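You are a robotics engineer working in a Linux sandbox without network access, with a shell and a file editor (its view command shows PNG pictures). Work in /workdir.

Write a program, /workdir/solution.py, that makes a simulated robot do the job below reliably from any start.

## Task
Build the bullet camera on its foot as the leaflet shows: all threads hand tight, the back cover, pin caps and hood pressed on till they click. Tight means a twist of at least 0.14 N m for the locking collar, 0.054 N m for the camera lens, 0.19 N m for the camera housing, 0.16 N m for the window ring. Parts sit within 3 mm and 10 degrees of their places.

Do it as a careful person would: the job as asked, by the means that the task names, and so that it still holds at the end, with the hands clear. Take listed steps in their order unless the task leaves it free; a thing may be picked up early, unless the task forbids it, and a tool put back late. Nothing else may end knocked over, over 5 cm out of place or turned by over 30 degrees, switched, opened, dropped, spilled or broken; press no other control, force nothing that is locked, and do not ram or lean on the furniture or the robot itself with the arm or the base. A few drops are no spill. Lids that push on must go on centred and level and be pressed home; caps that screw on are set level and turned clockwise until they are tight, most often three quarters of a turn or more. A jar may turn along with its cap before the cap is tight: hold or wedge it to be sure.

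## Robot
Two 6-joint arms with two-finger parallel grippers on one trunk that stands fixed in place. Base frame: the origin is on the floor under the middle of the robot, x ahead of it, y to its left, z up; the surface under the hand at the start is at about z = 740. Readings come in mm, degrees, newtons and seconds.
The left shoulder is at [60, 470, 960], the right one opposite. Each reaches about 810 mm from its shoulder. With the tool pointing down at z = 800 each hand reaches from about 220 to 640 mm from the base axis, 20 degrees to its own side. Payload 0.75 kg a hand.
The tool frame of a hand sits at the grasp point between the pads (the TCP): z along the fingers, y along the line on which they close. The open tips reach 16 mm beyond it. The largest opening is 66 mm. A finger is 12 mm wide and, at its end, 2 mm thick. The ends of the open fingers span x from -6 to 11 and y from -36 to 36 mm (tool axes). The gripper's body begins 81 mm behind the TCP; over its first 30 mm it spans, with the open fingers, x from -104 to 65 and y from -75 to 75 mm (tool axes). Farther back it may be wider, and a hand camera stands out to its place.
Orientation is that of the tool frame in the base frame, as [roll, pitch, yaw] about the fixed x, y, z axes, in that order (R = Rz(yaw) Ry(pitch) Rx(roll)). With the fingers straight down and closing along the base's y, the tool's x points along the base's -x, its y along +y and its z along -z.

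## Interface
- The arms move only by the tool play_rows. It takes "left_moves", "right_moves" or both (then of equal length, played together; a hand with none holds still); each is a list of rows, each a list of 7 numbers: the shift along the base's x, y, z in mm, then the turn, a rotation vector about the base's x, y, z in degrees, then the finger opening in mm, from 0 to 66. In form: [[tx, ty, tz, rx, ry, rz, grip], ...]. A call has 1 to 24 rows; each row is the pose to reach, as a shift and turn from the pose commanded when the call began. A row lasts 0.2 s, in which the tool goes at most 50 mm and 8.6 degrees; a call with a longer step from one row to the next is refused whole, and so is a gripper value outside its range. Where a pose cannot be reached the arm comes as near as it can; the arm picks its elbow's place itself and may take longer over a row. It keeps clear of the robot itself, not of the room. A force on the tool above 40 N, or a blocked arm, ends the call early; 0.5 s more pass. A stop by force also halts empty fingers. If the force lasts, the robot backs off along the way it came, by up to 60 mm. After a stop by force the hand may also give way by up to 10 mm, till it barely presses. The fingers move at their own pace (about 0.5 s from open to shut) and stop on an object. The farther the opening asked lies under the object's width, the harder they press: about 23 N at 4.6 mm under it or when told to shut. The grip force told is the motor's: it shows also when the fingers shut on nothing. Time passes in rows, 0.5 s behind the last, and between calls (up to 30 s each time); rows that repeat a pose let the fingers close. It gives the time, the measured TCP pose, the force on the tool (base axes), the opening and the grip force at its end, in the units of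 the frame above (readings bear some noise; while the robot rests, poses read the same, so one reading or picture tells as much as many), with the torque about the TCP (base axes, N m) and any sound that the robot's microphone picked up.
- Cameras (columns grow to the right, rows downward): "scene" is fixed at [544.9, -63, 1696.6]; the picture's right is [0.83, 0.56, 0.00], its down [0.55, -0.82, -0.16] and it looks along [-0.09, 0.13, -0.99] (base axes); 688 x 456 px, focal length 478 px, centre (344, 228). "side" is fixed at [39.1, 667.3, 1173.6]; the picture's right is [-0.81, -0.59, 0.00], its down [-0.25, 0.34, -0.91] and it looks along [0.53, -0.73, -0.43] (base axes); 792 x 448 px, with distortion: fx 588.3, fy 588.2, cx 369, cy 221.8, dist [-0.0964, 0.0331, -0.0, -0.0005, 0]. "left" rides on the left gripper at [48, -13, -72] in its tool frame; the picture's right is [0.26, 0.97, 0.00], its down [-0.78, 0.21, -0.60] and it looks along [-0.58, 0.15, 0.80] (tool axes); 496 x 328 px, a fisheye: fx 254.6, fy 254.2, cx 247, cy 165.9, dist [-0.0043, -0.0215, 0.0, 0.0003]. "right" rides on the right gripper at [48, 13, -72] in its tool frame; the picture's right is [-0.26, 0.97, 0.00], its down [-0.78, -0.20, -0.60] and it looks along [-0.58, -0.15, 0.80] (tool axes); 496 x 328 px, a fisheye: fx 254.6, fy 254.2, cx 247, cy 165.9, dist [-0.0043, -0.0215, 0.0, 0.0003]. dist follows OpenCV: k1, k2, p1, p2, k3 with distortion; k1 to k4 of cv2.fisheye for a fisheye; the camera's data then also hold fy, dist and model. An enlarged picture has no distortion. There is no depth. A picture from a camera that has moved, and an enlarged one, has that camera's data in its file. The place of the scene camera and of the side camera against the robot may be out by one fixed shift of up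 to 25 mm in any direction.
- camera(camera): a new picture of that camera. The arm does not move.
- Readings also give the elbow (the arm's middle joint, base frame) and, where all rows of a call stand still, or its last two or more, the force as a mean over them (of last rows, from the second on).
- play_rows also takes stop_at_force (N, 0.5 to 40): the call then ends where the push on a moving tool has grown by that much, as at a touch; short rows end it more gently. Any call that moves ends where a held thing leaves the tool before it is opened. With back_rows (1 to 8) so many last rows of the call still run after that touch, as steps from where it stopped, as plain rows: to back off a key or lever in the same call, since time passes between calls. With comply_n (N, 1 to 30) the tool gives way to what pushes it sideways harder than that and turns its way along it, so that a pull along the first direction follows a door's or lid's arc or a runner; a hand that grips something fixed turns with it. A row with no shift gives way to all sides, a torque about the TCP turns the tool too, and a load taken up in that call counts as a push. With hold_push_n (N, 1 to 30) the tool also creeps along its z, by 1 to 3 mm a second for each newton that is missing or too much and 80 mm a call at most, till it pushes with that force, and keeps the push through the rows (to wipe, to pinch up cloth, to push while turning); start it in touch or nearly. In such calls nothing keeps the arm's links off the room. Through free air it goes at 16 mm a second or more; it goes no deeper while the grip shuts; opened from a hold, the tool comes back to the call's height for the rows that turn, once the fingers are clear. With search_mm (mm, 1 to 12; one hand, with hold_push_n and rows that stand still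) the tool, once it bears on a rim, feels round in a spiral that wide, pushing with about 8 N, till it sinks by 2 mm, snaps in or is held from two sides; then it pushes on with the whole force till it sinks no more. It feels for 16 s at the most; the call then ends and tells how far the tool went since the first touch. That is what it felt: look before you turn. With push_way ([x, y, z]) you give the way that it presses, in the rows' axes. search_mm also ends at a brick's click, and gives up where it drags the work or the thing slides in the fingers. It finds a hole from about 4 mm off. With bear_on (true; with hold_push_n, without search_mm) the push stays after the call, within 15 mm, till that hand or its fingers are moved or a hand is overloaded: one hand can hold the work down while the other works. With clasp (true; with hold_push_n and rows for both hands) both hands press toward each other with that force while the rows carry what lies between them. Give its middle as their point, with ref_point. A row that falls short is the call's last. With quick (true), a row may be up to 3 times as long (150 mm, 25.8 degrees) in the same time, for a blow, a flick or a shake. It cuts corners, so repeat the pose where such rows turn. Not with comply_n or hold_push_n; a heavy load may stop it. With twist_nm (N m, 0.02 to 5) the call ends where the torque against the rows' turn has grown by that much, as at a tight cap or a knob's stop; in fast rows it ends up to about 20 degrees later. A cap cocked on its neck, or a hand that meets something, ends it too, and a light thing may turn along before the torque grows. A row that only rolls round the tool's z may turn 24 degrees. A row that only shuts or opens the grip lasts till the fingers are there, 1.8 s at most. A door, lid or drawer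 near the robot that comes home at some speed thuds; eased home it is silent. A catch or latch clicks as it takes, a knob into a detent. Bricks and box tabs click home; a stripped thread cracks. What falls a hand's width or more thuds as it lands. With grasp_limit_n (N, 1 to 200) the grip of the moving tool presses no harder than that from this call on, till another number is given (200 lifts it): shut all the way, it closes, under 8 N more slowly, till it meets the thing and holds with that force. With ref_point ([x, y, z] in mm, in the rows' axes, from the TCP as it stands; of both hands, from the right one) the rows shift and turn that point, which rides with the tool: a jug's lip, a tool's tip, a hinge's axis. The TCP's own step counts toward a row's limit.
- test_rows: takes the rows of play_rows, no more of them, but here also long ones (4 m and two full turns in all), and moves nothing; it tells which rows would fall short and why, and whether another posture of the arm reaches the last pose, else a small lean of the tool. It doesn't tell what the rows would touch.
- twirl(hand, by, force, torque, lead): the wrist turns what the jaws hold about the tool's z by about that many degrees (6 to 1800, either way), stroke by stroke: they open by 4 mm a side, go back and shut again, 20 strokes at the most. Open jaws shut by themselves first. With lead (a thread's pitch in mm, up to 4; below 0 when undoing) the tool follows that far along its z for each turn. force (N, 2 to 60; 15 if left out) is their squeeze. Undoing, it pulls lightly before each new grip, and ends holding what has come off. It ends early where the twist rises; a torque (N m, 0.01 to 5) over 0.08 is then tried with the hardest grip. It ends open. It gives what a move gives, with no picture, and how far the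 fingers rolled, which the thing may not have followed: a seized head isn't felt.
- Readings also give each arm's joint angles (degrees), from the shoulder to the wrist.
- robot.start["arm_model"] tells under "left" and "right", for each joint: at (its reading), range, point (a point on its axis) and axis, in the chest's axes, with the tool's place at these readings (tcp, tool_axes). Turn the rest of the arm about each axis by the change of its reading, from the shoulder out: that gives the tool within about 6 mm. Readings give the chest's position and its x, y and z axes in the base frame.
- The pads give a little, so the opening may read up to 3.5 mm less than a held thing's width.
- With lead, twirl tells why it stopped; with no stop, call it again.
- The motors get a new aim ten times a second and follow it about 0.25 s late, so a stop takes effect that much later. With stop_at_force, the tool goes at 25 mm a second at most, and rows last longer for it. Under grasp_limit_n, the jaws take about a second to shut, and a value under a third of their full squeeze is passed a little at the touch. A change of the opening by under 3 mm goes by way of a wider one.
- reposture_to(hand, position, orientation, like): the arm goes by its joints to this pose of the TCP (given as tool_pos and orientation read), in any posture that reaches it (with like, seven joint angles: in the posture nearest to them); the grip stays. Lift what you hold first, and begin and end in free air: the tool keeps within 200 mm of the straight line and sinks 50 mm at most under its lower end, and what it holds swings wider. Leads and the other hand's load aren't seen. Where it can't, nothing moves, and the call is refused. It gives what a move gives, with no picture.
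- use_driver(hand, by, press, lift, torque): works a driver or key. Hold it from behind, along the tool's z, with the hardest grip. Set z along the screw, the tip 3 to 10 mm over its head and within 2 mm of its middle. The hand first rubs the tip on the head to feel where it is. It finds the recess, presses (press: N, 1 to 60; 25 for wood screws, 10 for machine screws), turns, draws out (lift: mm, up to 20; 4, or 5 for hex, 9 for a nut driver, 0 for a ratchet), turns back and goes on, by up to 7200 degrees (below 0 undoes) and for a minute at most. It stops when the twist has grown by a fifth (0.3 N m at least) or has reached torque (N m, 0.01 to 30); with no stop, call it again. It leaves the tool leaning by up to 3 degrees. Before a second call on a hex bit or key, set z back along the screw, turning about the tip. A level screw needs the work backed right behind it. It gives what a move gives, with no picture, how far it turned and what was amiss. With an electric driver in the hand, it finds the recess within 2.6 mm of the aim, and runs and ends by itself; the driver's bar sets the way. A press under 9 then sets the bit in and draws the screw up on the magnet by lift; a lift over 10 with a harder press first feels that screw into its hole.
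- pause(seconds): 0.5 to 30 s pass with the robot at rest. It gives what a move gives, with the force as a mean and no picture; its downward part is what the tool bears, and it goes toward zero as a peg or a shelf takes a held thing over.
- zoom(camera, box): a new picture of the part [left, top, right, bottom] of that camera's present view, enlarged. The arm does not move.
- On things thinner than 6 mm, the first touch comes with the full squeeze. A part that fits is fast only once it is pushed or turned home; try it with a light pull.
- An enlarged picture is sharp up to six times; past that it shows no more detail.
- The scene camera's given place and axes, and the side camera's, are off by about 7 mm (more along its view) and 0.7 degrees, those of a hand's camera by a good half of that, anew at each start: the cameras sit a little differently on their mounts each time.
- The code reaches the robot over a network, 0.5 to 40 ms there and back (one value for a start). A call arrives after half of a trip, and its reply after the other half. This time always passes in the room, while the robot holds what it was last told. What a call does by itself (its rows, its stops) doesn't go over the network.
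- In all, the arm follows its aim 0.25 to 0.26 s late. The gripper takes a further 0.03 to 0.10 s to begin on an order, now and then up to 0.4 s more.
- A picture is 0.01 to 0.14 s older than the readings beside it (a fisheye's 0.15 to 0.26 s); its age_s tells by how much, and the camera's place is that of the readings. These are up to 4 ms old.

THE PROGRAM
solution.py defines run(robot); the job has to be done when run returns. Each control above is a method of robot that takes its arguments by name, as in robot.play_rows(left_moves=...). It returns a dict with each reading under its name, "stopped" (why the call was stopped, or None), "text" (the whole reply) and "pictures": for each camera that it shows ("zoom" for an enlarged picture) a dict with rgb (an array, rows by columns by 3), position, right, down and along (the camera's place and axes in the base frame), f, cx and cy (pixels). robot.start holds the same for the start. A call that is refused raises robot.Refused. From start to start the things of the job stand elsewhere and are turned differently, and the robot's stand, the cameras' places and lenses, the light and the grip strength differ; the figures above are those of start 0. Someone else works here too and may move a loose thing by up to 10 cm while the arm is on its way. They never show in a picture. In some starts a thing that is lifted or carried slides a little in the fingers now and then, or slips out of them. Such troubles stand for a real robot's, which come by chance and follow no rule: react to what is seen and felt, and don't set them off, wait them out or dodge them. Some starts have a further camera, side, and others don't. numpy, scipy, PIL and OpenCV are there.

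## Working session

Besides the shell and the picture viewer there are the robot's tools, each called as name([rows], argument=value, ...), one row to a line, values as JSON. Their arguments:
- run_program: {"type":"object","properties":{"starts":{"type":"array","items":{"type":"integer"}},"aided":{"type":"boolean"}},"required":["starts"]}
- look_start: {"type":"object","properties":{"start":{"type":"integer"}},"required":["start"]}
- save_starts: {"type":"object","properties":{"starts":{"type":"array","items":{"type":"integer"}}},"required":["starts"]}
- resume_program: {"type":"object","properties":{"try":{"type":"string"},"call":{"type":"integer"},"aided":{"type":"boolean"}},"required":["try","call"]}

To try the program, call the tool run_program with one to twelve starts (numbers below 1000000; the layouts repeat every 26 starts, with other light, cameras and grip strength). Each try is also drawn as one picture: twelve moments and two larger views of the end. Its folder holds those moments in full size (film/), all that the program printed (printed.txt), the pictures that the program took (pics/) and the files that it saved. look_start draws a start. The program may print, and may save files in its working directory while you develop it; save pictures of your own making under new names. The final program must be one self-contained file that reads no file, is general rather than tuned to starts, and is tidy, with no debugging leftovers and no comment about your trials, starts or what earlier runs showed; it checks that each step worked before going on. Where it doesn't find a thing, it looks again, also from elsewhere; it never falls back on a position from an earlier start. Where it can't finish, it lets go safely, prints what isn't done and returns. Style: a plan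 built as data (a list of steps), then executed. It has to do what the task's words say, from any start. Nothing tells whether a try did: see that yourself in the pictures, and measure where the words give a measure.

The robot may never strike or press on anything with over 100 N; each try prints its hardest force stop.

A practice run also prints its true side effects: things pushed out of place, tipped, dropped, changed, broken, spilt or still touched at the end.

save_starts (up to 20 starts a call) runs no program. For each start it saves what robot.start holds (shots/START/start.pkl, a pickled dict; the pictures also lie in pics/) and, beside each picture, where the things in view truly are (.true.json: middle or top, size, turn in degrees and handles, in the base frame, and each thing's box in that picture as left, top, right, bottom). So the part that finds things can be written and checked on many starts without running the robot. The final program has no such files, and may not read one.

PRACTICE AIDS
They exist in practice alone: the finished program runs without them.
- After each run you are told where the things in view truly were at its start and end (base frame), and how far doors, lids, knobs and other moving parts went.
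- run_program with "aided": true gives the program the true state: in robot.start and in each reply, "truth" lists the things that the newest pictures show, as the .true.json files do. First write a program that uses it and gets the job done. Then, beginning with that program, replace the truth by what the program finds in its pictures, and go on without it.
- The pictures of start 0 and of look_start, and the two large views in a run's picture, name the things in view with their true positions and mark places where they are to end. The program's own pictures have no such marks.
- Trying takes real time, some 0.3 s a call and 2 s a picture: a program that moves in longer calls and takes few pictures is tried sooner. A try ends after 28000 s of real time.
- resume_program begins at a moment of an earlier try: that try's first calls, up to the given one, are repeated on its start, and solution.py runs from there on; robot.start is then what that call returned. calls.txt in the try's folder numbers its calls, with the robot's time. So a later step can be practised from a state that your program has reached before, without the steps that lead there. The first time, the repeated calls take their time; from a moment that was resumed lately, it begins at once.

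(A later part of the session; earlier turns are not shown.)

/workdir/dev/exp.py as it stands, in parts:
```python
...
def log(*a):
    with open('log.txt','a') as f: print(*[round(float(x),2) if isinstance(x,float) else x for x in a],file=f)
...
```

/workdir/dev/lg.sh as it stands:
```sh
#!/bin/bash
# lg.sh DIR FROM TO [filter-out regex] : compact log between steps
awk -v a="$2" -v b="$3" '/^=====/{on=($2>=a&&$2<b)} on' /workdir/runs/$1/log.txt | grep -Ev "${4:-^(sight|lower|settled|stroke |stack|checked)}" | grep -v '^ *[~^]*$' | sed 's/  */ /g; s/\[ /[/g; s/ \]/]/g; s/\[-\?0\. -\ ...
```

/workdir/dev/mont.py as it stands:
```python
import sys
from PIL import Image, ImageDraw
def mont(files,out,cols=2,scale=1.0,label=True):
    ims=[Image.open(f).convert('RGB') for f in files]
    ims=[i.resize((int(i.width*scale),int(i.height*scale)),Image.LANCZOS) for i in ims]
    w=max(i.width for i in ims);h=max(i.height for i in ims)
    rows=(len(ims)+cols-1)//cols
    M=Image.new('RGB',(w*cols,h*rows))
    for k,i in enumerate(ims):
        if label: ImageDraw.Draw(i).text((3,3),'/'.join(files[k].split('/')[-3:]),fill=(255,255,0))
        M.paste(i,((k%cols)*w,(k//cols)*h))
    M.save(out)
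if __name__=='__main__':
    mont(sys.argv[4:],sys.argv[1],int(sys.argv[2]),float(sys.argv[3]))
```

run_program(starts=[2,5,9,12,16,21,0,8], aided=true)

```text
start 2: the program ran to its end; ended at 1930 s after 1535 calls; force stops 0; side effects: none; picture: runs/036_start2/film.png
truly, at the start (base frame, mm): sealing ring middle [575.0, 251.0, 760.0], turned -90.0 degrees; power board middle [485.0, 255.0, 763.0], turned -90.0 degrees; sensor board middle [395.0, 255.0, 763.0], turned -90.0 degrees; infrared board middle [395.0, 175.0, 762.0], turned -90.0 degrees; short spacer middle [354.0, 287.0, 755.0], turned 67.0 degrees; short spacer middle [610.0, -89.0, 755.0], turned -68.0 degrees; short spacer middle [491.0, -38.0, 755.0], turned -168.0 degrees; short spacer middle [353.0, 65.0, 755.0], turned -36.0 degrees; locking collar middle [538.0, -119.0, 756.0], turned -149.0 degrees; back cover middle [613.0, 113.0, 788.0], turned -88.0 degrees; camera lens middle [463.0, -140.0, 763.0], turned 60.0 degrees; pin cap middle [340.0, -168.0, 756.0], turned -104.0 degrees; pin cap middle [455.0, 31.0, 756.0], turned 123.0 degrees; camera housing middle [325.0, -219.0, 777.0], turned 92.0 degrees; window ring middle [322.0, -39.0, 758.0], turned 133.0 degrees; sun hood middle [562.0, -191.0, 773.0], turned -105.0 degrees
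truly, at the end (base frame, mm): sealing ring middle [530.0, 19.0, 808.0], turned -136.0 degrees; power board middle [530.0, 19.0, 822.0], turned 91.0 degrees; sensor board middle [530.0, 20.0, 835.0], turned -91.0 degrees; infrared board middle [530.0, 19.0, 847.0], turned -89.0 degrees; short spacer middle [530.0, 36.0, 824.0], turned 157.0 degrees; short spacer middle [530.0, 36.0, 837.0], turned -2.0 degrees; short spacer middle [530.0, 3.0, 837.0], turned 157.0 degrees; short spacer middle [529.0, 3.0, 824.0], turned -98.0 degrees; locking collar middle [530.0, 19.0, 786.0], turned -100.0 degrees; back cover middle [530.0, 19.0, 814.0], turned -91.0 degrees; camera lens middle [530.0, 20.0, 847.0], turned -24.0 degrees; pin cap middle [530.0, 2.0, 851.0], turned 41.0 degrees; pin cap middle [530.0, 36.0, 851.0], turned 50.0 degrees; camera housing middle [530.0, 19.0, 837.0], turned -9.0 degrees; window ring middle [530.0, 19.0, 867.0], turned 123.0 degrees; sun hood middle [530.0, 19.0, 872.0], turned -91.0 degrees
housing: the left arm was stopped

start 5: the program ran to its end; ended at 2160 s after 1666 calls; force stops 0; side effects: none; picture: runs/036_start5/film.png
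truly, at the start (base frame, mm): sealing ring middle [575.0, 251.0, 760.0], turned -90.0 degrees; power board middle [485.0, 255.0, 763.0], turned -90.0 degrees; sensor board middle [395.0, 255.0, 763.0], turned -90.0 degrees; infrared board middle [395.0, 175.0, 762.0], turned -90.0 degrees; short spacer middle [340.0, 312.0, 755.0], turned 65.0 degrees; short spacer middle [612.0, 167.0, 755.0], turned 106.0 degrees; short spacer middle [436.0, 285.0, 755.0], turned 42.0 degrees; short spacer middle [394.0, -225.0, 755.0], turned -144.0 degrees; locking collar middle [290.0, 212.0, 746.0], turned -79.0 degrees; back cover middle [612.0, 61.0, 788.0], turned -47.0 degrees; camera lens middle [311.0, 161.0, 753.0], turned 45.0 degrees; pin cap middle [579.0, -77.0, 756.0], turned 39.0 degrees; pin cap middle [327.0, -121.0, 756.0], turned 178.0 degrees; camera housing middle [345.0, -210.0, 777.0], turned 1.0 degrees; window ring middle [397.0, -64.0, 758.0], turned 140.0 degrees; sun hood middle [526.0, -203.0, 773.0], turned 111.0 degrees
truly, at the end (base frame, mm): sealing ring middle [530.0, 14.0, 811.0], turned -140.0 degrees; power board middle [530.0, 12.0, 825.0], turned -89.0 degrees; sensor board middle [530.0, 11.0, 837.0], turned 90.0 degrees; infrared board middle [531.0, 9.0, 849.0], turned -91.0 degrees; short spacer middle [531.0, 29.0, 829.0], turned 168.0 degrees; short spacer middle [531.0, -6.0, 837.0], turned 103.0 degrees; short spacer middle [531.0, -5.0, 825.0], turned 164.0 degrees; short spacer middle [531.0, 27.0, 841.0], turned 110.0 degrees; locking collar middle [531.0, 17.0, 789.0], turned 41.0 degrees; back cover middle [531.0, 13.0, 817.0], turned -90.0 degrees; camera lens middle [530.0, 9.0, 849.0], turned 147.0 degrees; pin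 cap middle [531.0, 26.0, 855.0], turned -3.0 degrees; pin cap middle [531.0, -8.0, 851.0], turned 84.0 degrees; camera housing middle [531.0, 11.0, 840.0], turned -99.0 degrees; window ring middle [531.0, 7.0, 869.0], turned 159.0 degrees; sun hood middle [526.0, -203.0, 773.0], turned 111.0 degrees
window: the left arm was stopped
window: the camera's body is not where it was
window: the camera's body is not where it was
window: the camera's body is not where it was
window: the camera's body is not where it was
window: the camera's body is not where it was

start 9: the program ran to its end; ended at 1931 s after 1575 calls; force stops 0; side effects: none; picture: runs/036_start9/film.png
truly, at the start (base frame, mm): sealing ring middle [575.0, 251.0, 760.0], turned -90.0 degrees; power board middle [485.0, 255.0, 763.0], turned -90.0 degrees; sensor board middle [395.0, 255.0, 763.0], turned -90.0 degrees; infrared board middle [395.0, 175.0, 762.0], turned -90.0 degrees; short spacer middle [476.0, 0.0, 755.0], turned 23.0 degrees; short spacer middle [462.0, 140.0, 755.0], turned -97.0 degrees; short spacer middle [614.0, 192.0, 755.0], turned 20.0 degrees; short spacer middle [347.0, 96.0, 755.0], turned -21.0 degrees; locking collar middle [330.0, 2.0, 756.0], turned 167.0 degrees; back cover middle [322.0, 174.0, 788.0], turned 20.0 degrees; camera lens middle [413.0, -113.0, 763.0], turned -51.0 degrees; pin cap middle [445.0, 167.0, 756.0], turned 155.0 degrees; pin cap middle [301.0, -175.0, 746.0], turned -172.0 degrees; camera housing middle [331.0, -94.0, 777.0], turned -17.0 degrees; window ring middle [597.0, -105.0, 758.0], turned -60.0 degrees; sun hood middle [383.0, -263.0, 773.0], turned 79.0 degrees
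truly, at the end (base frame, mm): sealing ring middle [531.0, 19.0, 808.0], turned -139.0 degrees; power board middle [531.0, 19.0, 822.0], turned 90.0 degrees; sensor board middle [531.0, 20.0, 835.0], turned -91.0 degrees; infrared board middle [531.0, 19.0, 847.0], turned -91.0 degrees; short spacer middle [531.0, 36.0, 837.0], turned -3.0 degrees; short spacer middle [531.0, 2.0, 837.0], turned 175.0 degrees; short spacer middle [531.0, 37.0, 824.0], turned -23.0 degrees; locking collar middle [531.0, 19.0, 786.0], turned 117.0 degrees; back cover middle [531.0, 19.0, 814.0], turned -91.0 degrees; camera lens middle [531.0, 20.0, 847.0], turned -122.0 degrees; pin cap middle [531.0, 36.0, 851.0], turned -5.0 degrees; pin cap middle [530.0, 2.0, 851.0], turned -85.0 degrees; camera housing middle [531.0, 19.0, 837.0], turned 2.0 degrees; window ring middle [531.0, 19.0, 867.0], turned -80.0 degrees; sun hood middle [531.0, 19.0, 872.0], turned -92.0 degrees; red t-shirt middle [420.0, -470.0, 773.0], its own corners (two of the hem, then the upper outer ends) [[403.0, -336.0, 758.0], [396.0, -455.0, 812.0], [543.0, -376.0, 746.0], [333.0, -384.0, 789.0]], the middle of its top edge [459.0, -596.0, 757.0], 14% lying open
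infrared: the infrared could not be brought into a fit grasp

start 12: the program ran to its end; ended at 2414 s after 1820 calls; force stops 1, the hardest at 40 N; side effects: none; picture: runs/036_start12/film.png
truly, at the start (base frame, mm): sealing ring middle [575.0, 351.0, 760.0], turned -90.0 degrees; power board middle [485.0, 355.0, 763.0], turned -90.0 degrees; sensor board middle [395.0, 355.0, 763.0], turned -90.0 degrees; infrared board middle [395.0, 275.0, 762.0], turned -90.0 degrees; short spacer middle [549.0, -60.0, 755.0], turned -144.0 degrees; short spacer middle [352.0, 248.0, 755.0], turned 50.0 degrees; short spacer middle [482.0, 52.0, 755.0], turned 20.0 degrees; short spacer middle [399.0, -120.0, 755.0], turned 110.0 degrees; locking collar middle [289.0, 279.0, 746.0], turned -146.0 degrees; back cover middle [576.0, 203.0, 788.0], turned -56.0 degrees; camera lens middle [435.0, -60.0, 763.0], turned -175.0 degrees; pin cap middle [391.0, -150.0, 756.0], turned -8.0 degrees; pin cap middle [627.0, -186.0, 746.0], turned 78.0 degrees; camera housing middle [461.0, -140.0, 777.0], turned 105.0 degrees; window ring middle [328.0, -64.0, 758.0], turned 152.0 degrees; sun hood middle [367.0, 96.0, 773.0], turned -154.0 degrees
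truly, at the end (base frame, mm): sealing ring middle [531.0, 119.0, 808.0], turned -105.0 degrees; power board middle [531.0, 119.0, 822.0], turned 90.0 degrees; sensor board middle [530.0, 119.0, 835.0], turned 89.0 degrees; infrared board middle [530.0, 120.0, 847.0], turned 89.0 degrees; short spacer middle [531.0, 136.0, 837.0], turned -33.0 degrees; short spacer middle [530.0, 103.0, 824.0], turned -59.0 degrees; short spacer middle [531.0, 137.0, 824.0], turned -23.0 degrees; short spacer middle [530.0, 103.0, 837.0], turned 150.0 degrees; locking collar middle [531.0, 120.0, 786.0], turned -16.0 degrees; back cover middle [531.0, 120.0, 814.0], turned -92.0 degrees; camera lens middle [530.0, 119.0, 847.0], turned 162.0 degrees; pin cap middle [530.0, 103.0, 851.0], turned 163.0 degrees; camera housing middle [531.0, 120.0, 837.0], turned 124.0 degrees; window ring middle [531.0, 120.0, 867.0], turned -178.0 degrees; sun hood middle [531.0, 120.0, 872.0], turned -90.0 degrees; red t-shirt middle [420.0, -370.0, 773.0], its own corners (two of the hem, then the upper outer ends) [[403.0, -236.0, 758.0], [396.0, -355.0, 812.0], [543.0, -276.0, 746.0], [333.0, -284.0, 789.0]], the middle of its top edge [459.0, -496.0, 757.0], 14% lying open
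sensor: the sensor does not sit in the fingers as it should
sensor: the sensor does not sit in the fingers as it should
infrared: the infrared does not sit in the fingers as it should
cap: the right arm was stopped

start 16: the program ran to its end; ended at 1923 s after 1551 calls; force stops 0; side effects: none; picture: runs/036_start16/film.png
truly, at the start (base frame, mm): sealing ring middle [575.0, 251.0, 760.0], turned -90.0 degrees; power board middle [485.0, 255.0, 763.0], turned -90.0 degrees; sensor board middle [395.0, 255.0, 763.0], turned -90.0 degrees; infrared board middle [395.0, 175.0, 762.0], turned -90.0 degrees; short spacer middle [490.0, -189.0, 755.0], turned 148.0 degrees; short spacer middle [357.0, -219.0, 755.0], turned 27.0 degrees; short spacer middle [469.0, 188.0, 755.0], turned -79.0 degrees; short spacer middle [545.0, 197.0, 755.0], turned -178.0 degrees; locking collar middle [391.0, -110.0, 756.0], turned -30.0 degrees; back cover middle [327.0, 46.0, 788.0], turned 85.0 degrees; camera lens middle [490.0, -92.0, 763.0], turned 149.0 degrees; pin cap middle [347.0, 220.0, 756.0], turned -9.0 degrees; pin cap middle [440.0, -219.0, 756.0], turned 157.0 degrees; camera housing middle [507.0, 122.0, 777.0], turned 126.0 degrees; window ring middle [619.0, -18.0, 758.0], turned 49.0 degrees; sun hood middle [514.0, -264.0, 773.0], turned -14.0 degrees
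truly, at the end (base frame, mm): sealing ring middle [530.0, 19.0, 808.0], turned -123.0 degrees; power board middle [530.0, 19.0, 822.0], turned -89.0 degrees; sensor board middle [530.0, 20.0, 835.0], turned -92.0 degrees; infrared board middle [530.0, 20.0, 847.0], turned 89.0 degrees; short spacer middle [530.0, 3.0, 837.0], turned -118.0 degrees; short spacer middle [530.0, 3.0, 824.0], turned -78.0 degrees; short spacer middle [530.0, 36.0, 837.0], turned -21.0 degrees; short spacer middle [531.0, 37.0, 824.0], turned -156.0 degrees; locking collar middle [530.0, 20.0, 786.0], turned -131.0 degrees; back cover middle [530.0, 20.0, 814.0], turned 88.0 degrees; camera lens middle [530.0, 20.0, 847.0], turned 117.0 degrees; pin cap middle [531.0, 37.0, 851.0], turned -168.0 degrees; pin cap middle [530.0, 3.0, 851.0], turned -48.0 degrees; camera housing middle [530.0, 20.0, 837.0], turned 95.0 degrees; window ring middle [530.0, 20.0, 867.0], turned 68.0 degrees; sun hood middle [530.0, 20.0, 872.0], turned -91.0 degrees

start 21: the program ran to its end; ended at 1960 s after 1561 calls; force stops 0; side effects: none; picture: runs/036_start21/film.png
truly, at the start (base frame, mm): sealing ring middle [575.0, 251.0, 760.0], turned -90.0 degrees; power board middle [485.0, 255.0, 763.0], turned -90.0 degrees; sensor board middle [395.0, 255.0, 763.0], turned -90.0 degrees; infrared board middle [395.0, 175.0, 762.0], turned -90.0 degrees; short spacer middle [420.0, -133.0, 755.0], turned 68.0 degrees; short spacer middle [298.0, -112.0, 745.0], turned 72.0 degrees; short spacer middle [293.0, 138.0, 745.0], turned 36.0 degrees; short spacer middle [481.0, -95.0, 755.0], turned 33.0 degrees; locking collar middle [420.0, 40.0, 756.0], turned 176.0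 degrees; back cover middle [622.0, 72.0, 788.0], turned -33.0 degrees; camera lens middle [570.0, -275.0, 763.0], turned 26.0 degrees; pin cap middle [329.0, -140.0, 756.0], turned -148.0 degrees; pin cap middle [525.0, 136.0, 756.0], turned -96.0 degrees; camera housing middle [463.0, -271.0, 777.0], turned -156.0 degrees; window ring middle [377.0, -225.0, 758.0], turned -79.0 degrees; sun hood middle [565.0, -215.0, 773.0], turned -90.0 degrees
truly, at the end (base frame, mm): sealing ring middle [530.0, 19.0, 808.0], turned -136.0 degrees; power board middle [530.0, 20.0, 822.0], turned -89.0 degrees; sensor board middle [530.0, 20.0, 835.0], turned -91.0 degrees; infrared board middle [530.0, 19.0, 847.0], turned -91.0 degrees; short spacer middle [530.0, 2.0, 837.0], turned 148.0 degrees; short spacer middle [530.0, 36.0, 824.0], turned 112.0 degrees; short spacer middle [530.0, 3.0, 824.0], turned 156.0 degrees; short spacer middle [530.0, 36.0, 837.0], turned 149.0 degrees; locking collar middle [530.0, 19.0, 786.0], turned -124.0 degrees; back cover middle [530.0, 19.0, 814.0], turned -91.0 degrees; camera lens middle [530.0, 20.0, 847.0], turned 86.0 degrees; pin cap middle [530.0, 2.0, 851.0], turned -29.0 degrees; pin cap middle [531.0, 36.0, 851.0], turned 177.0 degrees; camera housing middle [530.0, 19.0, 837.0], turned -16.0 degrees; window ring middle [530.0, 19.0, 867.0], turned 50.0 degrees; sun hood middle [530.0, 19.0, 872.0], turned -93.0 degrees

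start 0: the program ran to its end; ended at 2202 s after 1766 calls; force stops 0; side effects: none; picture: runs/036_start0/film.png
truly, at the start (base frame, mm): sealing ring middle [575.0, 251.0, 760.0], turned -90.0 degrees; power board middle [485.0, 255.0, 763.0], turned -90.0 degrees; sensor board middle [395.0, 255.0, 763.0], turned -90.0 degrees; infrared board middle [395.0, 175.0, 762.0], turned -90.0 degrees; short spacer middle [321.0, 106.0, 755.0], turned 12.0 degrees; short spacer middle [349.0, 309.0, 755.0], turned -35.0 degrees; short spacer middle [572.0, 88.0, 755.0], turned -71.0 degrees; short spacer middle [587.0, 1.0, 755.0], turned -150.0 degrees; locking collar middle [457.0, 325.0, 754.0], turned -105.0 degrees; back cover middle [448.0, 90.0, 788.0], turned -46.0 degrees; camera lens middle [592.0, -82.0, 763.0], turned 124.0 degrees; pin cap middle [395.0, -297.0, 746.0], turned 66.0 degrees; pin cap middle [583.0, -24.0, 756.0], turned -91.0 degrees; camera housing middle [293.0, 36.0, 772.0], turned 152.0 degrees; window ring middle [497.0, -69.0, 758.0], turned -19.0 degrees; sun hood middle [569.0, -169.0, 773.0], turned 66.0 degrees
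truly, at the end (base frame, mm): sealing ring middle [530.0, 20.0, 808.0], turned -131.0 degrees; power board middle [530.0, 20.0, 822.0], turned 91.0 degrees; sensor board middle [530.0, 20.0, 835.0], turned -91.0 degrees; infrared board middle [530.0, 20.0, 847.0], turned -90.0 degrees; short spacer middle [530.0, 3.0, 824.0], turned 115.0 degrees; short spacer middle [530.0, 37.0, 837.0], turned 165.0 degrees; short spacer middle [530.0, 3.0, 837.0], turned -65.0 degrees; short spacer middle [530.0, 36.0, 824.0], turned -24.0 degrees; locking collar middle [530.0, 20.0, 786.0], turned 107.0 degrees; back cover middle [530.0, 20.0, 814.0], turned -91.0 degrees; camera lens middle [530.0, 20.0, 847.0], turned 163.0 degrees; pin cap middle [531.0, 37.0, 851.0], turned -122.0 degrees; pin cap middle [530.0, 3.0, 851.0], turned -48.0 degrees; camera housing middle [530.0, 20.0, 837.0], turned -59.0 degrees; window ring middle [530.0, 20.0, 867.0], turned 30.0 degrees; sun hood middle [530.0, 20.0, 872.0], turned -91.0 degrees
spacer: no spacer is in sight

start 8: the program ran to its end; ended at 2156 s after 1725 calls; force stops 0; side effects: none; picture: runs/036_start8/film.png
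truly, at the start (base frame, mm): sealing ring middle [575.0, 201.0, 760.0], turned -90.0 degrees; power board middle [485.0, 205.0, 763.0], turned -90.0 degrees; sensor board middle [395.0, 205.0, 763.0], turned -90.0 degrees; infrared board middle [395.0, 125.0, 762.0], turned -90.0 degrees; short spacer middle [515.0, -77.0, 755.0], turned 83.0 degrees; short spacer middle [576.0, -20.0, 755.0], turned -173.0 degrees; short spacer middle [458.0, 135.0, 755.0], turned -133.0 degrees; short spacer middle [288.0, 28.0, 745.0], turned -9.0 degrees; locking collar middle [468.0, -33.0, 756.0], turned 30.0 degrees; back cover middle [303.0, 80.0, 778.0], turned -105.0 degrees; camera lens middle [304.0, -170.0, 753.0], turned 168.0 degrees; pin cap middle [545.0, 70.0, 756.0], turned 64.0 degrees; pin cap middle [481.0, -298.0, 756.0], turned -52.0 degrees; camera housing middle [330.0, -101.0, 777.0], turned -116.0 degrees; window ring middle [312.0, -259.0, 756.0], turned 76.0 degrees; sun hood middle [601.0, -285.0, 773.0], turned -16.0 degrees
truly, at the end (base frame, mm): sealing ring middle [531.0, -30.0, 808.0], turned -136.0 degrees; power board middle [531.0, -30.0, 822.0], turned -90.0 degrees; sensor board middle [530.0, -29.0, 835.0], turned -90.0 degrees; infrared board middle [530.0, -30.0, 847.0], turned -90.0 degrees; short spacer middle [530.0, -47.0, 837.0], turned 75.0 degrees; short spacer middle [530.0, -47.0, 824.0], turned 139.0 degrees; short spacer middle [531.0, -13.0, 837.0], turned 159.0 degrees; short spacer middle [531.0, -13.0, 824.0], turned 36.0 degrees; locking collar middle [530.0, -30.0, 786.0], turned 50.0 degrees; back cover middle [530.0, -30.0, 814.0], turned -90.0 degrees; camera lens middle [530.0, -29.0, 847.0], turned 99.0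 degrees; pin cap middle [530.0, -13.0, 851.0], turned 83.0 degrees; pin cap middle [530.0, -47.0, 851.0], turned 140.0 degrees; camera housing middle [530.0, -30.0, 837.0], turned 103.0 degrees; window ring middle [530.0, -30.0, 867.0], turned -79.0 degrees; sun hood middle [530.0, -30.0, 872.0], turned -92.0 degrees
cap: the cap is not down on its seat
housing: the right arm was stopped
housing: the right arm was stopped
window: the right arm was stopped
```

```bash
cd /workdir
grep -h "===== 99" runs/036_*/log.txt; grep -E "TROUBLE|STOPPED|GAVE|Trace|unsettled" runs/036_*/log.txt | cut -c10-200; grep -h HEARD runs/036_*/log.txt | sort | uniq -c
```

```text
===== 99 end t 2202.1 call 1766 cpu 186 real 3710 rss 264
===== 99 end t 2413.5 call 1820 cpu 192 real 4011 rss 254
===== 99 end t 1922.8 call 1551 cpu 131 real 3698 rss 254
===== 99 end t 1929.5 call 1535 cpu 135 real 3481 rss 253
===== 99 end t 1960.4 call 1561 cpu 153 real 3480 rss 262
===== 99 end t 2160.4 call 1666 cpu 200 real 3580 rss 258
===== 99 end t 2156.0 call 1725 cpu 164 real 3831 rss 259
===== 99 end t 1931.3 call 1575 cpu 146 real 3485 rss 256
start0/log.txt:TROUBLE no spacer is in sight
start0/log.txt:unsettled [-0.45  0.35 -1.14]
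start12/log.txt:TROUBLE the sensor does not sit in the fingers as it should
start12/log.txt:TROUBLE the sensor does not sit in the fingers as it should
start12/log.txt:TROUBLE the infrared does not sit in the fingers as it should
start12/log.txt:STOPPED stopped in row 2 (right hand): the force on the tool passed its limit at 40 N (the readings are from after the stop); the commanded pose is now the measured one
start12/log.txt:TROUBLE the right arm was stopped
start12/log.txt:unsettled [-0.24  0.48  1.86]
start2/log.txt:STOPPED stopped in row 7 (left hand): the held thing left the tool; the commanded pose is now the measured one
start2/log.txt:TROUBLE the left arm was stopped
start5/log.txt:STOPPED stopped in row 7 (left hand): the held thing left the tool; the commanded pose is now the measured one
start5/log.txt:TROUBLE the left arm was stopped
start5/log.txt:TROUBLE the camera's body is not where it was
start5/log.txt:TROUBLE the camera's body is not where it was
start5/log.txt:TROUBLE the camera's body is not where it was
start5/log.txt:TROUBLE the camera's body is not where it was
start5/log.txt:TROUBLE the camera's body is not where it was
start5/log.txt:GAVE UP the window could not be put on
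start8/log.txt:TROUBLE the cap is not down on its seat
start8/log.txt:STOPPED stopped in row 1 (right hand): the held thing left the tool; the commanded pose is now the measured one
start8/log.txt:TROUBLE the right arm was stopped
start8/log.txt:STOPPED stopped in row 5 (right hand): the held thing left the tool; the commanded pose is now the measured one
start8/log.txt:TROUBLE the right arm was stopped
start8/log.txt:STOPPED stopped in row 8 (right hand): the held thing left the tool; the commanded pose is now the measured one
start8/log.txt:TROUBLE the right arm was stopped
start9/log.txt:TROUBLE the infrared could not be brought into a fit grasp
     31 HEARD snap
```

```bash
cd /workdir && dev/lg.sh 036_start5 14 15 '^(sight|lower|settled|checked|found|inspected)' | head -90
```

```text
===== 14 window t 1494.6 call 1204 cpu 118 real 2642 rss 258
plan window [-134. -84. 8.] tilt 0 cost 1.5 left lean 25 grasp 25 w 56.0 66.0 LAST t 1494.6
seen v161 window 0.76/0 [0.4 0.1 0.4 0. 0.1 0.] at [-133.2 -84.4 0.3] tilt 0.1 TRUE -133 -85 0.0 y-130 t0
closed 54.3 [0.09 -0.86 -0.06]
stack v162 0.91/396 [-1.7 -0.5 0.6 -0.1 0. 0.] at [-0.6 -0.1 61.] tilt 0.1 [0.7 0.4 0.2]
held v162 window 0.62/575 [-0. -0.1 0.4 -0.1 -0.2 0.] at [2.1 2.8 126.4] tilt 0.2 TRUE 3 3 126.0 y-111 t0
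stack v164 0.78/326 [1.3 -0.6 1. 0.6 0.3 -0.] at [0.7 -0.7 61.4] tilt 0.6 [0.2 -0.1 0.5]
held v164 window 0.69/562 [0.1 0.1 -0.3 0.3 0.4 -0.] at [1.2 -1.3 114.] tilt 0.7 TRUE 2 -2 114.0 y-111 t1
inserted 1.64 [0.22 -0.08 4.28 -0.14 0.33 0.96]
stack v166 0.82/298 [-0.5 -0. 0.9 0. -0.2 0.] at [-0.1 -0.2 61.3] tilt 0.2 [0. 0.2 0.1]
placed v166 window 0.72/617 [-0.2 -0. 1.6 -0.1 -0.1 0.] at [-0.1 -0.2 113.9] tilt 0.1 TRUE 0 0 113.0 y-111 t0
strokes left 35 0.0 -90.0
swing False 0 3 [1.19 -0.5 0.67] [0. 0. 0.] 64.4 0.1
swing False 3 6 [1.91 0.13 0.61] [0. 0. 0.] 64.4 0.05
swing False 6 13 [0.35 0.07 -0.69] [0. 0. 0.] 64.4 0.14
swing False 0 3 [-0.16 0.12 -0.12] [-0.95 0.4 -0.54] 64.4 0.11
swing False 3 6 [-0.2 0.35 0.61] [-1.53 -0.11 -0.49] 64.4 0.07
swing False 6 13 [-0.1 0.09 0.8] [-0.28 -0.06 0.55] 64.4 0.11
stack v168 0.78/293 [-0.9 -0.4 1.3 0. 0.1 0.] at [-0.8 -0.6 61.7] tilt 0.1 [1.2 1. -0.4]
placed v168 window 0.63/583 [-0.8 -0.2 1.4 0.2 0.4 0.] at [-1.5 -0.8 114.5] tilt 0.5 TRUE 0 0 113.0 y-111 t0
thread 4.44 0
swing True 0 3 [0.88 0.38 0.4] [-0.83 0.31 -0.44] 54.9 0.14
swing True 3 6 [1.46 0.04 0.74] [-1.37 -0.39 -0.98] 54.9 0.1
swing True 6 13 [1.57 0.4 0.03] [-0.2 -0.13 -0.09] 54.9 0.13
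swing True 0 3 [0.27 -0.5 -0.04] [-1.09 0.19 -0.44] 54.9 0.12
swing True 3 6 [0.37 -0. 0.29] [-1.81 -0.4 -0.98] 54.9 0.09
swing True 6 13 [1.13 -0.17 -0.12] [-0.67 -0.25 -0.09] 54.9 0.15
swing True 0 3 [-0.03 -1.22 0.94] [-1.17 0.34 -0.44] 54.9 0.1
swing True 3 6 [-0.01 -0.24 1.26] [-1.92 -0.4 -0.98] 54.9 0.1
swing True 6 13 [1.33 0.84 0.59] [-1.01 -0.2 -0.09] 54.6 0.15
stack v170 0.81/289 [0.3 -0.1 0.8 -0. -0.2 -0.] at [-0.6 -0.7 61.2] tilt 0.2 [-0.9 -1.5 1.6]
placed v170 window 0.68/526 [0.6 0.4 -1.4 -0.3 -0. 0.] at [0.2 -0.4 111.7] tilt 0.3 TRUE 0 0 112.0 y-19 t0
thread 2.24 0
swing True 0 3 [-0.8 -0.37 0.75] [-1.16 0.71 -0.44] 54.9 0.15
swing True 3 6 [-0.06 -0.96 1.05] [-1.92 -0.33 -1.24] 54.9 0.08
swing True 6 13 [-0.26 -1.97 0.85] [-1.4 -0.45 -0.09] 54.9 0.18
swing True 0 3 [0.12 -0.51 0.84] [-0.92 0.82 -0.44] 54.9 0.15
swing True 3 6 [0.36 -0.8 0.92] [-1.9 -0.04 -1.28] 54.9 0.12
swing True 6 13 [-0.44 -1.18 0.57] [-1.33 0.14 -0.09] 54.6 0.15
swing True 0 3 [0.31 -0.99 1.33] [-0.96 0.97 -0.44] 54.6 0.13
swing True 3 6 [-0.02 -1.04 1.5] [-2.01 0.2 -1.28] 54.6 0.11
swing True 6 13 [-0.45 -1.06 0.77] [-1.19 0.49 -0.09] 54.6 0.1
stack v172 0.85/276 [-0.4 0.2 1.3 -0. 0.2 0.] at [-0.8 -0.6 61.7] tilt 0.2 [1.3 1. -0.6]
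placed v172 window 0.64/511 [-1. -0.2 1.5 -0.1 -0.1 -0.] at [-2. -0.9 112.4] tilt 0.1 TRUE 0 0 111.0 y73 t0
thread 2.4 0.96
swing True 0 3 [0.33 0.58 2.37] [-1.05 1.27 -0.77] 54.0 0.16
swing True 3 6 [0.77 0.04 2.73] [-2. 0.51 -1.78] 54.0 0.11
swing True 6 13 [1.57 1.56 2.07] [-1.06 0.81 -0.09] 54.0 0.16
swing True 0 3 [0.2 0.43 0.26] [-1.15 1.1 -2.14] 54.0 0.18
swing True 3 6 [1.06 0.42 0.49] [-2.23 0.5 -3.51] 54.0 0.1
swing True 6 13 [1.7 1.18 0.24] [-1.53 0.34 -1.16] 54.0 0.14
swing True 0 3 [0.82 -0.03 1.03] [-1.21 0.97 -2.14] 54.0 0.17
swing True 3 6 [0.77 -0.12 1.12] [-2.55 0.38 -3.51] 54.0 0.14
swing True 6 13 [1.38 0.35 0.95] [-2.04 -0.02 -1.16] 54.0 0.18
stack v174 0.82/273 [0.2 0.1 1.2 -0.1 0.2 -0.] at [-0.8 -0.5 61.6] tilt 0.2 [-0.7 -1.5 0.9]
placed v174 window 0.70/518 [0.4 0.2 -1. -0.1 0. -0.] at [-0.6 -0.4 110.1] tilt 0.1 TRUE 0 0 110.0 y169 t0
thread 0.29 0
swing True 0 3 [-0.26 0.03 -1.26] [-1.45 0.98 -2.18] 54.0 0.15
swing True 3 6 [-0.38 0.62 -1.28] [-2.78 0.41 -3.63] 54.0 0.07
swing True 6 13 [0.76 0.76 -1.51] [-2.45 -0.12 -1.16] 54.0 0.13
swing True 0 3 [0.18 -0.7 1.08] [-1.38 0.97 -2.18] 54.0 0.13
swing True 3 6 [-0.13 -1.04 1.53] [-2.67 0.23 -3.63] 54.0 0.05
swing True 6 13 [-0.78 -0.37 0.89] [-2.68 -0.35 -1.16] 54.0 0.14
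swing True 0 3 [-0.18 -0.15 0.25] [-1.43 1.18 -2.26] 54.0 0.09
swing True 3 6 [-0.14 -0.01 0.53] [-2.63 0.54 -4.16] 54.0 0.08
swing True 6 13 [0.3 -0.56 0.19] [-2.45 -0.24 -1.16] 54.0 0.39
stack v176 0.85/272 [-0. -0.2 1.2 -0.1 0.2 0.] at [-1. -0.8 61.6] tilt 0.2 [-0.5 -1.2 0.5]
placed v176 window 0.69/518 [0.4 0.1 0.2 -0.1 0. -0.] at [-0.9 -0.7 109.2] tilt 0.1 TRUE 0 0 109.0 y-100 t0
thread -0.7 0
swing True 0 3 [0.64 0.33 1.2] [-1.38 1.23 -2.26] 54.9 0.44
swing True 3 6 [1.69 -0.51 -0.23] [-2.59 0.54 -4.16] 54.9 0.43
swing True 6 13 [0.97 1.39 -1.12] [-2.53 -0.07 -1.16] 55.2 0.34
swing True 0 3 [0.95 0.42 -0.19] [-1.57 1.13 -2.45] 54.9 0.45
swing True 3 6 [-0.2 1.91 -0.38] [-3.1 0.69 -4.16] 54.6 0.53
STOPPED stopped in row 7 (left hand): the held thing left the tool; the commanded pose is now the measured one
TROUBLE the left arm was stopped
stack v178 0.25/211 [0.8 -7.3 0.2 0.2 -0. 0.] at [-0.4 -8.2 60.6] tilt 0.2 [1.9 -0.5 1.8]
TROUBLE the camera's body is not where it was
stack v180 0.25/228 [-0.1 -3.9 0.1 0.2 0.1 0.] at [-1.4 -4.8 60.5] tilt 0.2 [3.2 -2.4 1.4]
TROUBLE the camera's body is not where it was
stack v182 0.24/198 [-1.2 -7.8 0.4 0.4 0.1 0.] at [-2.4 -8.7 60.8] tilt 0.4 [3.5 2.1 1.2]
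TROUBLE the camera's body is not where it was
stack v184 0.24/205 [1.2 -6.8 0.2 0.3 0.1 0.] at [-0. -7.6 60.6] tilt 0.3 [2.6 1.2 1.3]
TROUBLE the camera's body is not where it was
stack v186 0.27/191 [1.9 -9.3 0.9 0.3 0.3 0.] at [0.7 -10.2 61.3] tilt 0.4 [1. 2.8 0.9]
TROUBLE the camera's body is not where it was
GAVE UP the window could not be put on
```

```bash
cd /workdir && cat > dev/thr.py <<'E'
import sys,re,glob
for f in sorted(glob.glob(f'/workdir/runs/{sys.argv[1]}_start*/log.txt')):
    kind=None; out=''
    for l in open(f):
        w=l.replace('[',' ').replace(']',' ').split()
        if not w: continue
        if w[0]=='=====':
            if out and kind==sys.argv[2]: print(f.split('/')[-2][4:],out)
            kind=w[2]; out=''
        elif w[0]=='strokes': out+='\n   '*bool(out)+' '.join(w[1:])+' '
        elif w[0]=='thread': out+='<%.1f> '%float(w[1])
        elif w[0]=='swing' and w[1]=='True': out+=('|' if w[2]=='0' else ',')+('%d'%round(100*float(w[-1])) if len(sys.argv)<4 else '%.0f'%float(w[6]))
        elif w[0]=='STOPPED': out+=' STOP '
E
for k in window housing; do echo $k; python dev/thr.py 036 $k; done
```

```text
window
start0 left 40 0.0 -90.0 <4.1> |14,12,13|14,10,15|13,12,14<2.8> |21,8,12|13,10,13|12,14,11<1.5> |16,11,17|15,8,12|12,11,15<0.5> |17,13,12|13,9,16|19,12,44<-0.7> |8,5,9|15,26,20|28,30,30<-0.2> 
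start12 left 15 20.0 -90.0 <4.5> |15,10,15|16,14,20|19,12,23<2.9> |13,12,21|18,15,18|19,14,13<1.8> |18,17,18|14,9,15|20,13,20<-0.7> |18,17,39|27,44,40|35,35,42<-0.1> 
start16 left 35 0.0 -90.0 <4.4> |14,11,16<4.0> |17,7,10|20,9,16|19,8,13<2.8> |12,15,13|20,6,14|15,10,13<1.5> |15,12,12|17,14,16|19,16,15<0.0> |16,8,12|17,12,32|43,44,53<-0.7> |52,44,46|46,44,48|44,43,50<-0.7> 
start2 left 35 0.0 -90.0 <4.4> |11,11,13|15,10,14|15,7,13<3.3> |10,11,10|13,10,14|10,8,12<1.8> |13,11,13|11,9,9|11,11,14<0.7> |11,8,15|14,7,13|7,7,43<-0.5> |24,20,38|15,19,39|29,17,14<-0.6> 
start21 left 40 0.0 -90.0 <4.3> |18,11,16|23,16,21|17,9,16<3.3> |20,10,17|16,15,14|20,15,20<1.6> |21,12,16|13,19,15|19,12,16<0.4> |18,12,12|18,14,15|21,13,45<-0.6> |35,30,33|34,34,30|33,27,37<-0.2> 
start5 left 35 0.0 -90.0 <4.4> |14,10,13|12,9,15|10,10,15<2.2> |15,8,18|15,12,15|13,11,10<2.4> |16,11,16|18,10,14|17,14,18<0.3> |15,7,13|13,5,14|9,8,39<-0.7> |44,43,34|45,53 STOP 
start8 right 40 100.0 -10.0 <4.2> |19,8,12|14,6,14|10,10,11<2.9> |8,10,10|22,3,13<1.9> |-1,7,9|17,10,15|16,8,10<0.5> |14,1,15|14,8,39|45,26 STOP 
   right 40 100.0 -10.0 <-0.3> |36,-6|38,5,48|37,24,10<-0.3> 
start9 left 40 10.0 -100.0 <4.6> |18,5,10|13,5,11|13,7,12<3.3> |15,5,14|15,6,6|13,7,13<2.0> |17,9,12|14,6,12|12,12,11<-0.1> |11,7,41|37,20,48|47,14,42<0.2> 
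housing
start0 left 35 0.0 -90.0 <4.8> |16,14,16|16,13,15|14,11,16<3.7> |14,10,16|13,11,15|17,10,13<2.5> |15,9,17|13,13,12|14,15,17<1.4> |19,13,12|15,13,19|15,16,49<0.3> |47,44,50|46,36,49|55,45,54<0.3> 
start12 left 15 20.0 -90.0 <5.0> |14,14,15|19,11,17|17,13,15<3.7> |16,15,17|19,13,17|19,13,17<2.3> |16,13,15|19,18,17|20,15,19<1.0> |17,13,32|34,30,45|41,42,42<0.3> |39,39,42|33,44,44|41,45,42<0.4> 
start16 left 35 0.0 -90.0 <4.8> |17,11,13|13,15,13|19,15,15<3.2> |16,15,15|15,14,14|16,12,13<2.8> |11,10,18|18,9,12|21,10,17<1.0> |15,8,13|16,11,17|9,12,44<0.4> |37,51,35|36,37,42|32,41,47<-0.2> |26,39,34|36,39,39|27,41,36<-0.4> 
start2 left 35 0.0 -90.0 <4.8> |14,9,15|15,12,8|13,10,13<3.6> |14,9,17|17,8,13|12,8,13<2.4> |11,10,13|13,12,12|18,7,13<1.2> |12,6,12|18,8,12|9,10,40<0.3> |23,48 STOP 
   left 35 0.0 -90.0 <0.3> |44,42,21|37,46,27|35,44,27<0.2> 
start21 left 40 0.0 -90.0 <4.7> |16,12,18|21,13,17<4.0> |20,11,18|18,11,19|23,13,17<2.8> |16,13,17|16,11,18|23,15,18<1.6> |16,13,14|18,12,14|16,13,19<-0.2> |16,15,41|30,24,43|31,21,47<0.3> 
start5 left 35 0.0 -90.0 <1.2> |14,10,15|18,13,17|17,12,13<0.7> |16,15,15|16,8,16|14,11,10<1.9> |12,11,14|11,10,15|9,11,14<-0.4> |18,11,8|14,6,9|13,7,46<-0.5> 
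start8 right 35 100.0 -10.0 <4.6> |19,11,16|13,13,14|18,8,12<3.3> |15,11,12|16,11,13|16,10,12<1.9> |13,9,13|17,8,14|14,11,9<0.6> |12,7,28|35,1 STOP 
   right 40 100.0 -10.0 <-0.3> |43,27,38|23 STOP 
   right 40 100.0 -10.0 <0.3> |39,23,31|39,30,48|32,14,34<0.2> 
start9 left 35 0.0 -90.0 <4.4> |13,9,14|12,8,14|12,10,12<3.2> |16,4,15|10,10,15|13,10,15<2.3> |12,12,12|12,10,15|10,6,13<-0.7> |13,9,13|18,8,12|15,4,41<0.1> 
```

```bash
cd /workdir && for k in collar lens; do echo $k; python dev/thr.py 036 $k; done
```

```text
collar
start0 left 25 350.0 280.0 <4.7> |9,4,12|9,10,15|14,10,12|14,9,15<3.6> |14,12,14|12,10,13|11,8,13|13,11,13<2.4> |15,8,10|13,9,15|10,10,15|11,12,18<1.1> |11,8,12|15,9,17|12,9,12|23,23,26<0.2> |39,29,25|34,28,27|37,37,28|39,30,27<0.2> 
start12 left 15 20.0 -90.0 <4.7> |16,12,15|16,11,15|12,10,14<3.4> |15,12,14|15,11,14|18,14,18<1.9> |13,14,15|15,12,17|16,13,18<0.5> |16,10,40|37,47,29|34,39,29<0.3> 
start16 left 35 0.0 -90.0 <4.7> |17,6,10|16,6,11|7,8,14<3.7> |15,8,16|18,10,18|13,10,16<2.5> |10,5,13|12,6,14|14,7,14<1.4> |12,10,19|13,8,15|15,9,36<0.6> |26,28,58|27,53,12|29,30,59<0.6> |27,29,55|30,30,49|18,28,54<0.6> 
start2 left 35 0.0 -90.0 <4.6> |12,6,5|11,7,7|12,3,13<3.6> |14,9,11|11,7,12|9,8,8<2.5> |11,5,16|11,4,17|10,6,9<1.3> |11,4,14|8,4,9|9,3,43<0.5> |17,22,42|10,14,44|18,19,40<0.4> 
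start21 left 35 0.0 -90.0 <4.8> |19,9,13|12,10,12|15,12,16<3.7> |19,11,17|16,11,15|16,15,18<2.6> |15,10,17|15,9,16|15,10,16<1.4> |21,10,14|15,12,15|17,9,26<0.6> |45,16,39|46,20,41|44,19,43<0.5> |43,21,42|43,24,41|45,24,46<0.5> 
start5 left 35 0.0 -90.0 <5.0> |15,7,11|11,5,15|16,9,13<3.7> |16,7,13|14,7,10|12,5,12<2.7> |13,7,11|11,12,14|14,11,11<1.5> |13,11,12|12,9,16|21,11,33<0.6> |34,36,26|34,36,28|36,38,26<0.6> |34,44,25|38,41,27|39,38,26<0.5> 
start8 right 35 100.0 -10.0 <4.6> |10,10,11|15,6,12|24,11,12<3.3> |20,5,12|20,4,17|23,6,9<1.9> |14,11,8|16,4,14|15,10,13<0.6> |16,3,32|35,20,47|32,19,46<0.3> 
start9 left 30 0.0 -90.0 <4.6> |12,8,7|14,5,11|16,6,9<3.6> |16,5,9|13,5,8|13,5,11<2.6> |11,5,6|12,6,8|16,7,14<1.2> |10,10,10|10,8,10|15,8,20<0.4> |46,20,33|39,19,37|43,21,35<0.3> 
lens
start0 left 30 340.0 270.0 <3.0> |8,5,10|12,10,11|7,10,14|8,10,12|9,10,10<2.0> |7,8,13|4,6,16|7,9,14|7,13,9|11,7,17<1.1> |9,11,10|9,4,12|8,9,15|9,9,14|11,6,12<0.1> |10,12,16|24,16,16|25,19,20|26,22,20|24,24,13<-0.1> 
start12 left 20 330.0 250.0 <3.1> |14|17|11|17|14<1.8> |19|19|14|14|16<0.8> |13|14|15|28|26<-0.1> |25|20|22|22|23<-0.1> 
start16 left 30 340.0 270.0 <3.1> |11,9,11|12,10,14|9,12,16|8,10,6|8,9,11<2.1> |11,10,14|4,11,17|14,9,3|11,10,10|10,11,10<1.2> |10,12,14|10,8,16|9,10,14|9,5,12|10,11,12<0.1> |9,13,27|18,12,23|17,12,26|12,10,26|16,15,23<-0.1> 
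start2 left 30 340.0 270.0 <3.0> |7,6,9|5,8,12|5,8,15|4,7,7|8,7,13<2.1> |7,7,8|8,8,11|6,6,11|8,8,9|8,7,13<1.1> |8,6,12|5,10,10|5,10,11|9,7,11|4,7,12<0.1> |12,6,18|16,20,13|16,20,20|13,20,17|14,19,20<-0.1> 
start21 left 35 320.0 280.0 <3.0> |15|15|11|13|11|14|10|15|11<2.1> |14|14|15|14|15|14|16|11|12<1.1> |14|17|14|18|13|14|12|17|13<0.1> |14|21|21|21|18|26|18|23|19<-0.1> 
start5 left 30 340.0 270.0 <3.1> |10,9,12|11,12,11|10,4,12|6,8,8|9,5,16<2.1> |8,10,13|6,10,7|10,7,14|6,11,7|8,9,11<1.1> |10,9,10|5,10,17|10,8,11|13,7,12|8,8,8<0.1> |11,12,24|17,12,24|18,12,23|20,15,23|18,14,24<-0.1> 
start8 right 25 80.0 30.0 <3.0> |11,10,12|7,8,12|15,5,13|8,6,10|12,5,9|7,11,10|8,7,9<2.1> |7,15,7|8,8,11|10,8,10|12,4,12|12,6,8|13,6,9|12,10,6<1.1> |7,10,6|6,3,12|9,9,11|8,6,10|11,7,12|11,8,9|12,6,7<0.2> |14,11,15|15,15,18|17,21,16|18,18,15|21,19,17|19,19,11|14,12,17<-0.0> 
start9 left 30 340.0 270.0 <3.1> |7,7,10|4,4,7|8,8,6|8,7,8|8,6,9<2.0> |10,10,8|6,10,7|2,3,11|8,11,13|4,8,9<1.1> |7,5,15|7,6,7|6,8,12|6,6,9|7,10,11<0.1> |9,18,14|12,11,20|17,10,17|12,11,22|16,13,19<-0.1> 
```

```bash
cd /workdir && cat dev/calls.py dev/rd.py; dev/lg.sh 036_start0 14 15 '^(sight|lower|settled|checked|found|inspected)' | tail -22; ls runs/036_start5/v17[4-9]*; python dev/mont.py /tmp/a.png 4 0.6 runs/036_start5/v17[6-9]*
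```

```text
import sys; sys.path.insert(0,"/workdir/dev")
from rd import *
def show(d,hand,a,b,ref=None):
    C=load(f'/workdir/runs/{d}/calls.pkl'); prev=None
    for n,name,kw,r in C:
        if a<=n<=b and name=='play_rows' and hand+'_moves' in kw:
            rows=np.array(kw[hand+'_moves']); p=np.array(r[hand+'_tool_pos']); ref=p if ref is None else ref; j=np.array(r[hand+'_joint angles'])[[0,1,3,4,5,6]]
            print(n,'t%.0f'%r['time'],len(rows),rows[-1].round(1),'pos',(p-ref).round(1),'w',r[hand+'_grip_width'],'F',np.array(r[hand+'_force']).round(),'q',j,(r['stopped'] or '')[:40])
if __name__=='__main__': show(sys.argv[1],sys.argv[2],int(sys.argv[3]),int(sys.argv[4]))
import pickle,sys
sys.path.insert(0,'/workdir/dev')
from lib import *
np.set_printoptions(linewidth=200,suppress=True,precision=2)
def load(f):
    out=[]
    with open(f,'rb') as h:
        while True:
            try: out.append(pickle.load(h))
            except EOFError: return out
import lib as _lib
sys.modules['ck']=_lib
def ck(f): return pickle.load(open('/workdir/runs/'+f,'rb'))
swing True 6 13 [-0.23 -0.12 0.61] [-0.74 0.84 -3.54] 54.1 0.12
swing True 0 3 [0.15 -0.29 0.54] [-1.7 -0.7 -3.55] 54.1 0.13
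swing True 3 6 [0.51 -0.54 0.65] [-1.76 -0.54 -4.11] 54.1 0.09
swing True 6 13 [0.05 -0.34 0.42] [-0.67 0.87 -3.54] 54.1 0.16
swing True 0 3 [0.33 -0.42 0.07] [-1.75 -0.61 -3.55] 54.1 0.19
swing True 3 6 [-0.49 -0.3 0.55] [-1.91 -0.37 -4.11] 54.1 0.12
swing True 6 13 [-0.46 -0.63 0.35] [-0.69 0.98 -3.54] 54.1 0.44
stack v193 0.92/255 [0.3 0.1 1.2 -0.1 0.1 0.] at [-0.5 -0.4 61.6] tilt 0.1 [-0.9 -1.1 0.6]
placed v193 window 0.69/511 [0.3 0.1 0. -0.1 0. -0.] at [-0.2 -0.3 109.2] tilt 0.1 TRUE 0 0 109.0 y125 t0
thread -0.72 0
swing True 0 3 [-0.92 0.86 0.17] [-1.85 -0.49 -3.55] 54.8 0.08
swing True 3 6 [-0.32 0.73 0.11] [-1.76 -0.28 -4.11] 54.8 0.05
swing True 6 13 [0.63 1.93 -1.52] [-0.55 1.16 -3.54] 54.8 0.09
swing True 0 3 [-0.54 0.64 -0.84] [-1.57 -0.75 -3.55] 54.8 0.15
swing True 3 6 [0.48 0.63 -1.09] [-1.67 -0.5 -4.11] 55.0 0.26
swing True 6 13 [0.64 0.62 -1.9] [-0.74 0.58 -3.54] 55.0 0.2
swing True 0 3 [-0.43 0.63 -0.72] [-1.41 -0.94 -3.55] 54.8 0.28
swing True 3 6 [0.38 0.42 -1.16] [-1.81 -0.69 -4.11] 55.0 0.3
swing True 6 13 [0.55 0. -1.3] [-0.93 0.4 -3.54] 54.8 0.3
stack v195 0.86/235 [0.1 0.1 0.6 -0. -0.1 0.] at [-0.4 -0.4 61.] tilt 0.1 [0.3 0.3 0.5]
placed v195 window 0.70/503 [-0.2 0.1 1.2 -0.1 -0.1 0.] at [-0.5 -0.3 109.1] tilt 0.2 TRUE 0 0 109.0 y119 t0
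thread -0.16 0.96
runs/036_start5/v174_stack.jpg
runs/036_start5/v175_stack.jpg
runs/036_start5/v176_stack.jpg
runs/036_start5/v177_stack.jpg
runs/036_start5/v178_stack.jpg
runs/036_start5/v179_stack.jpg
```

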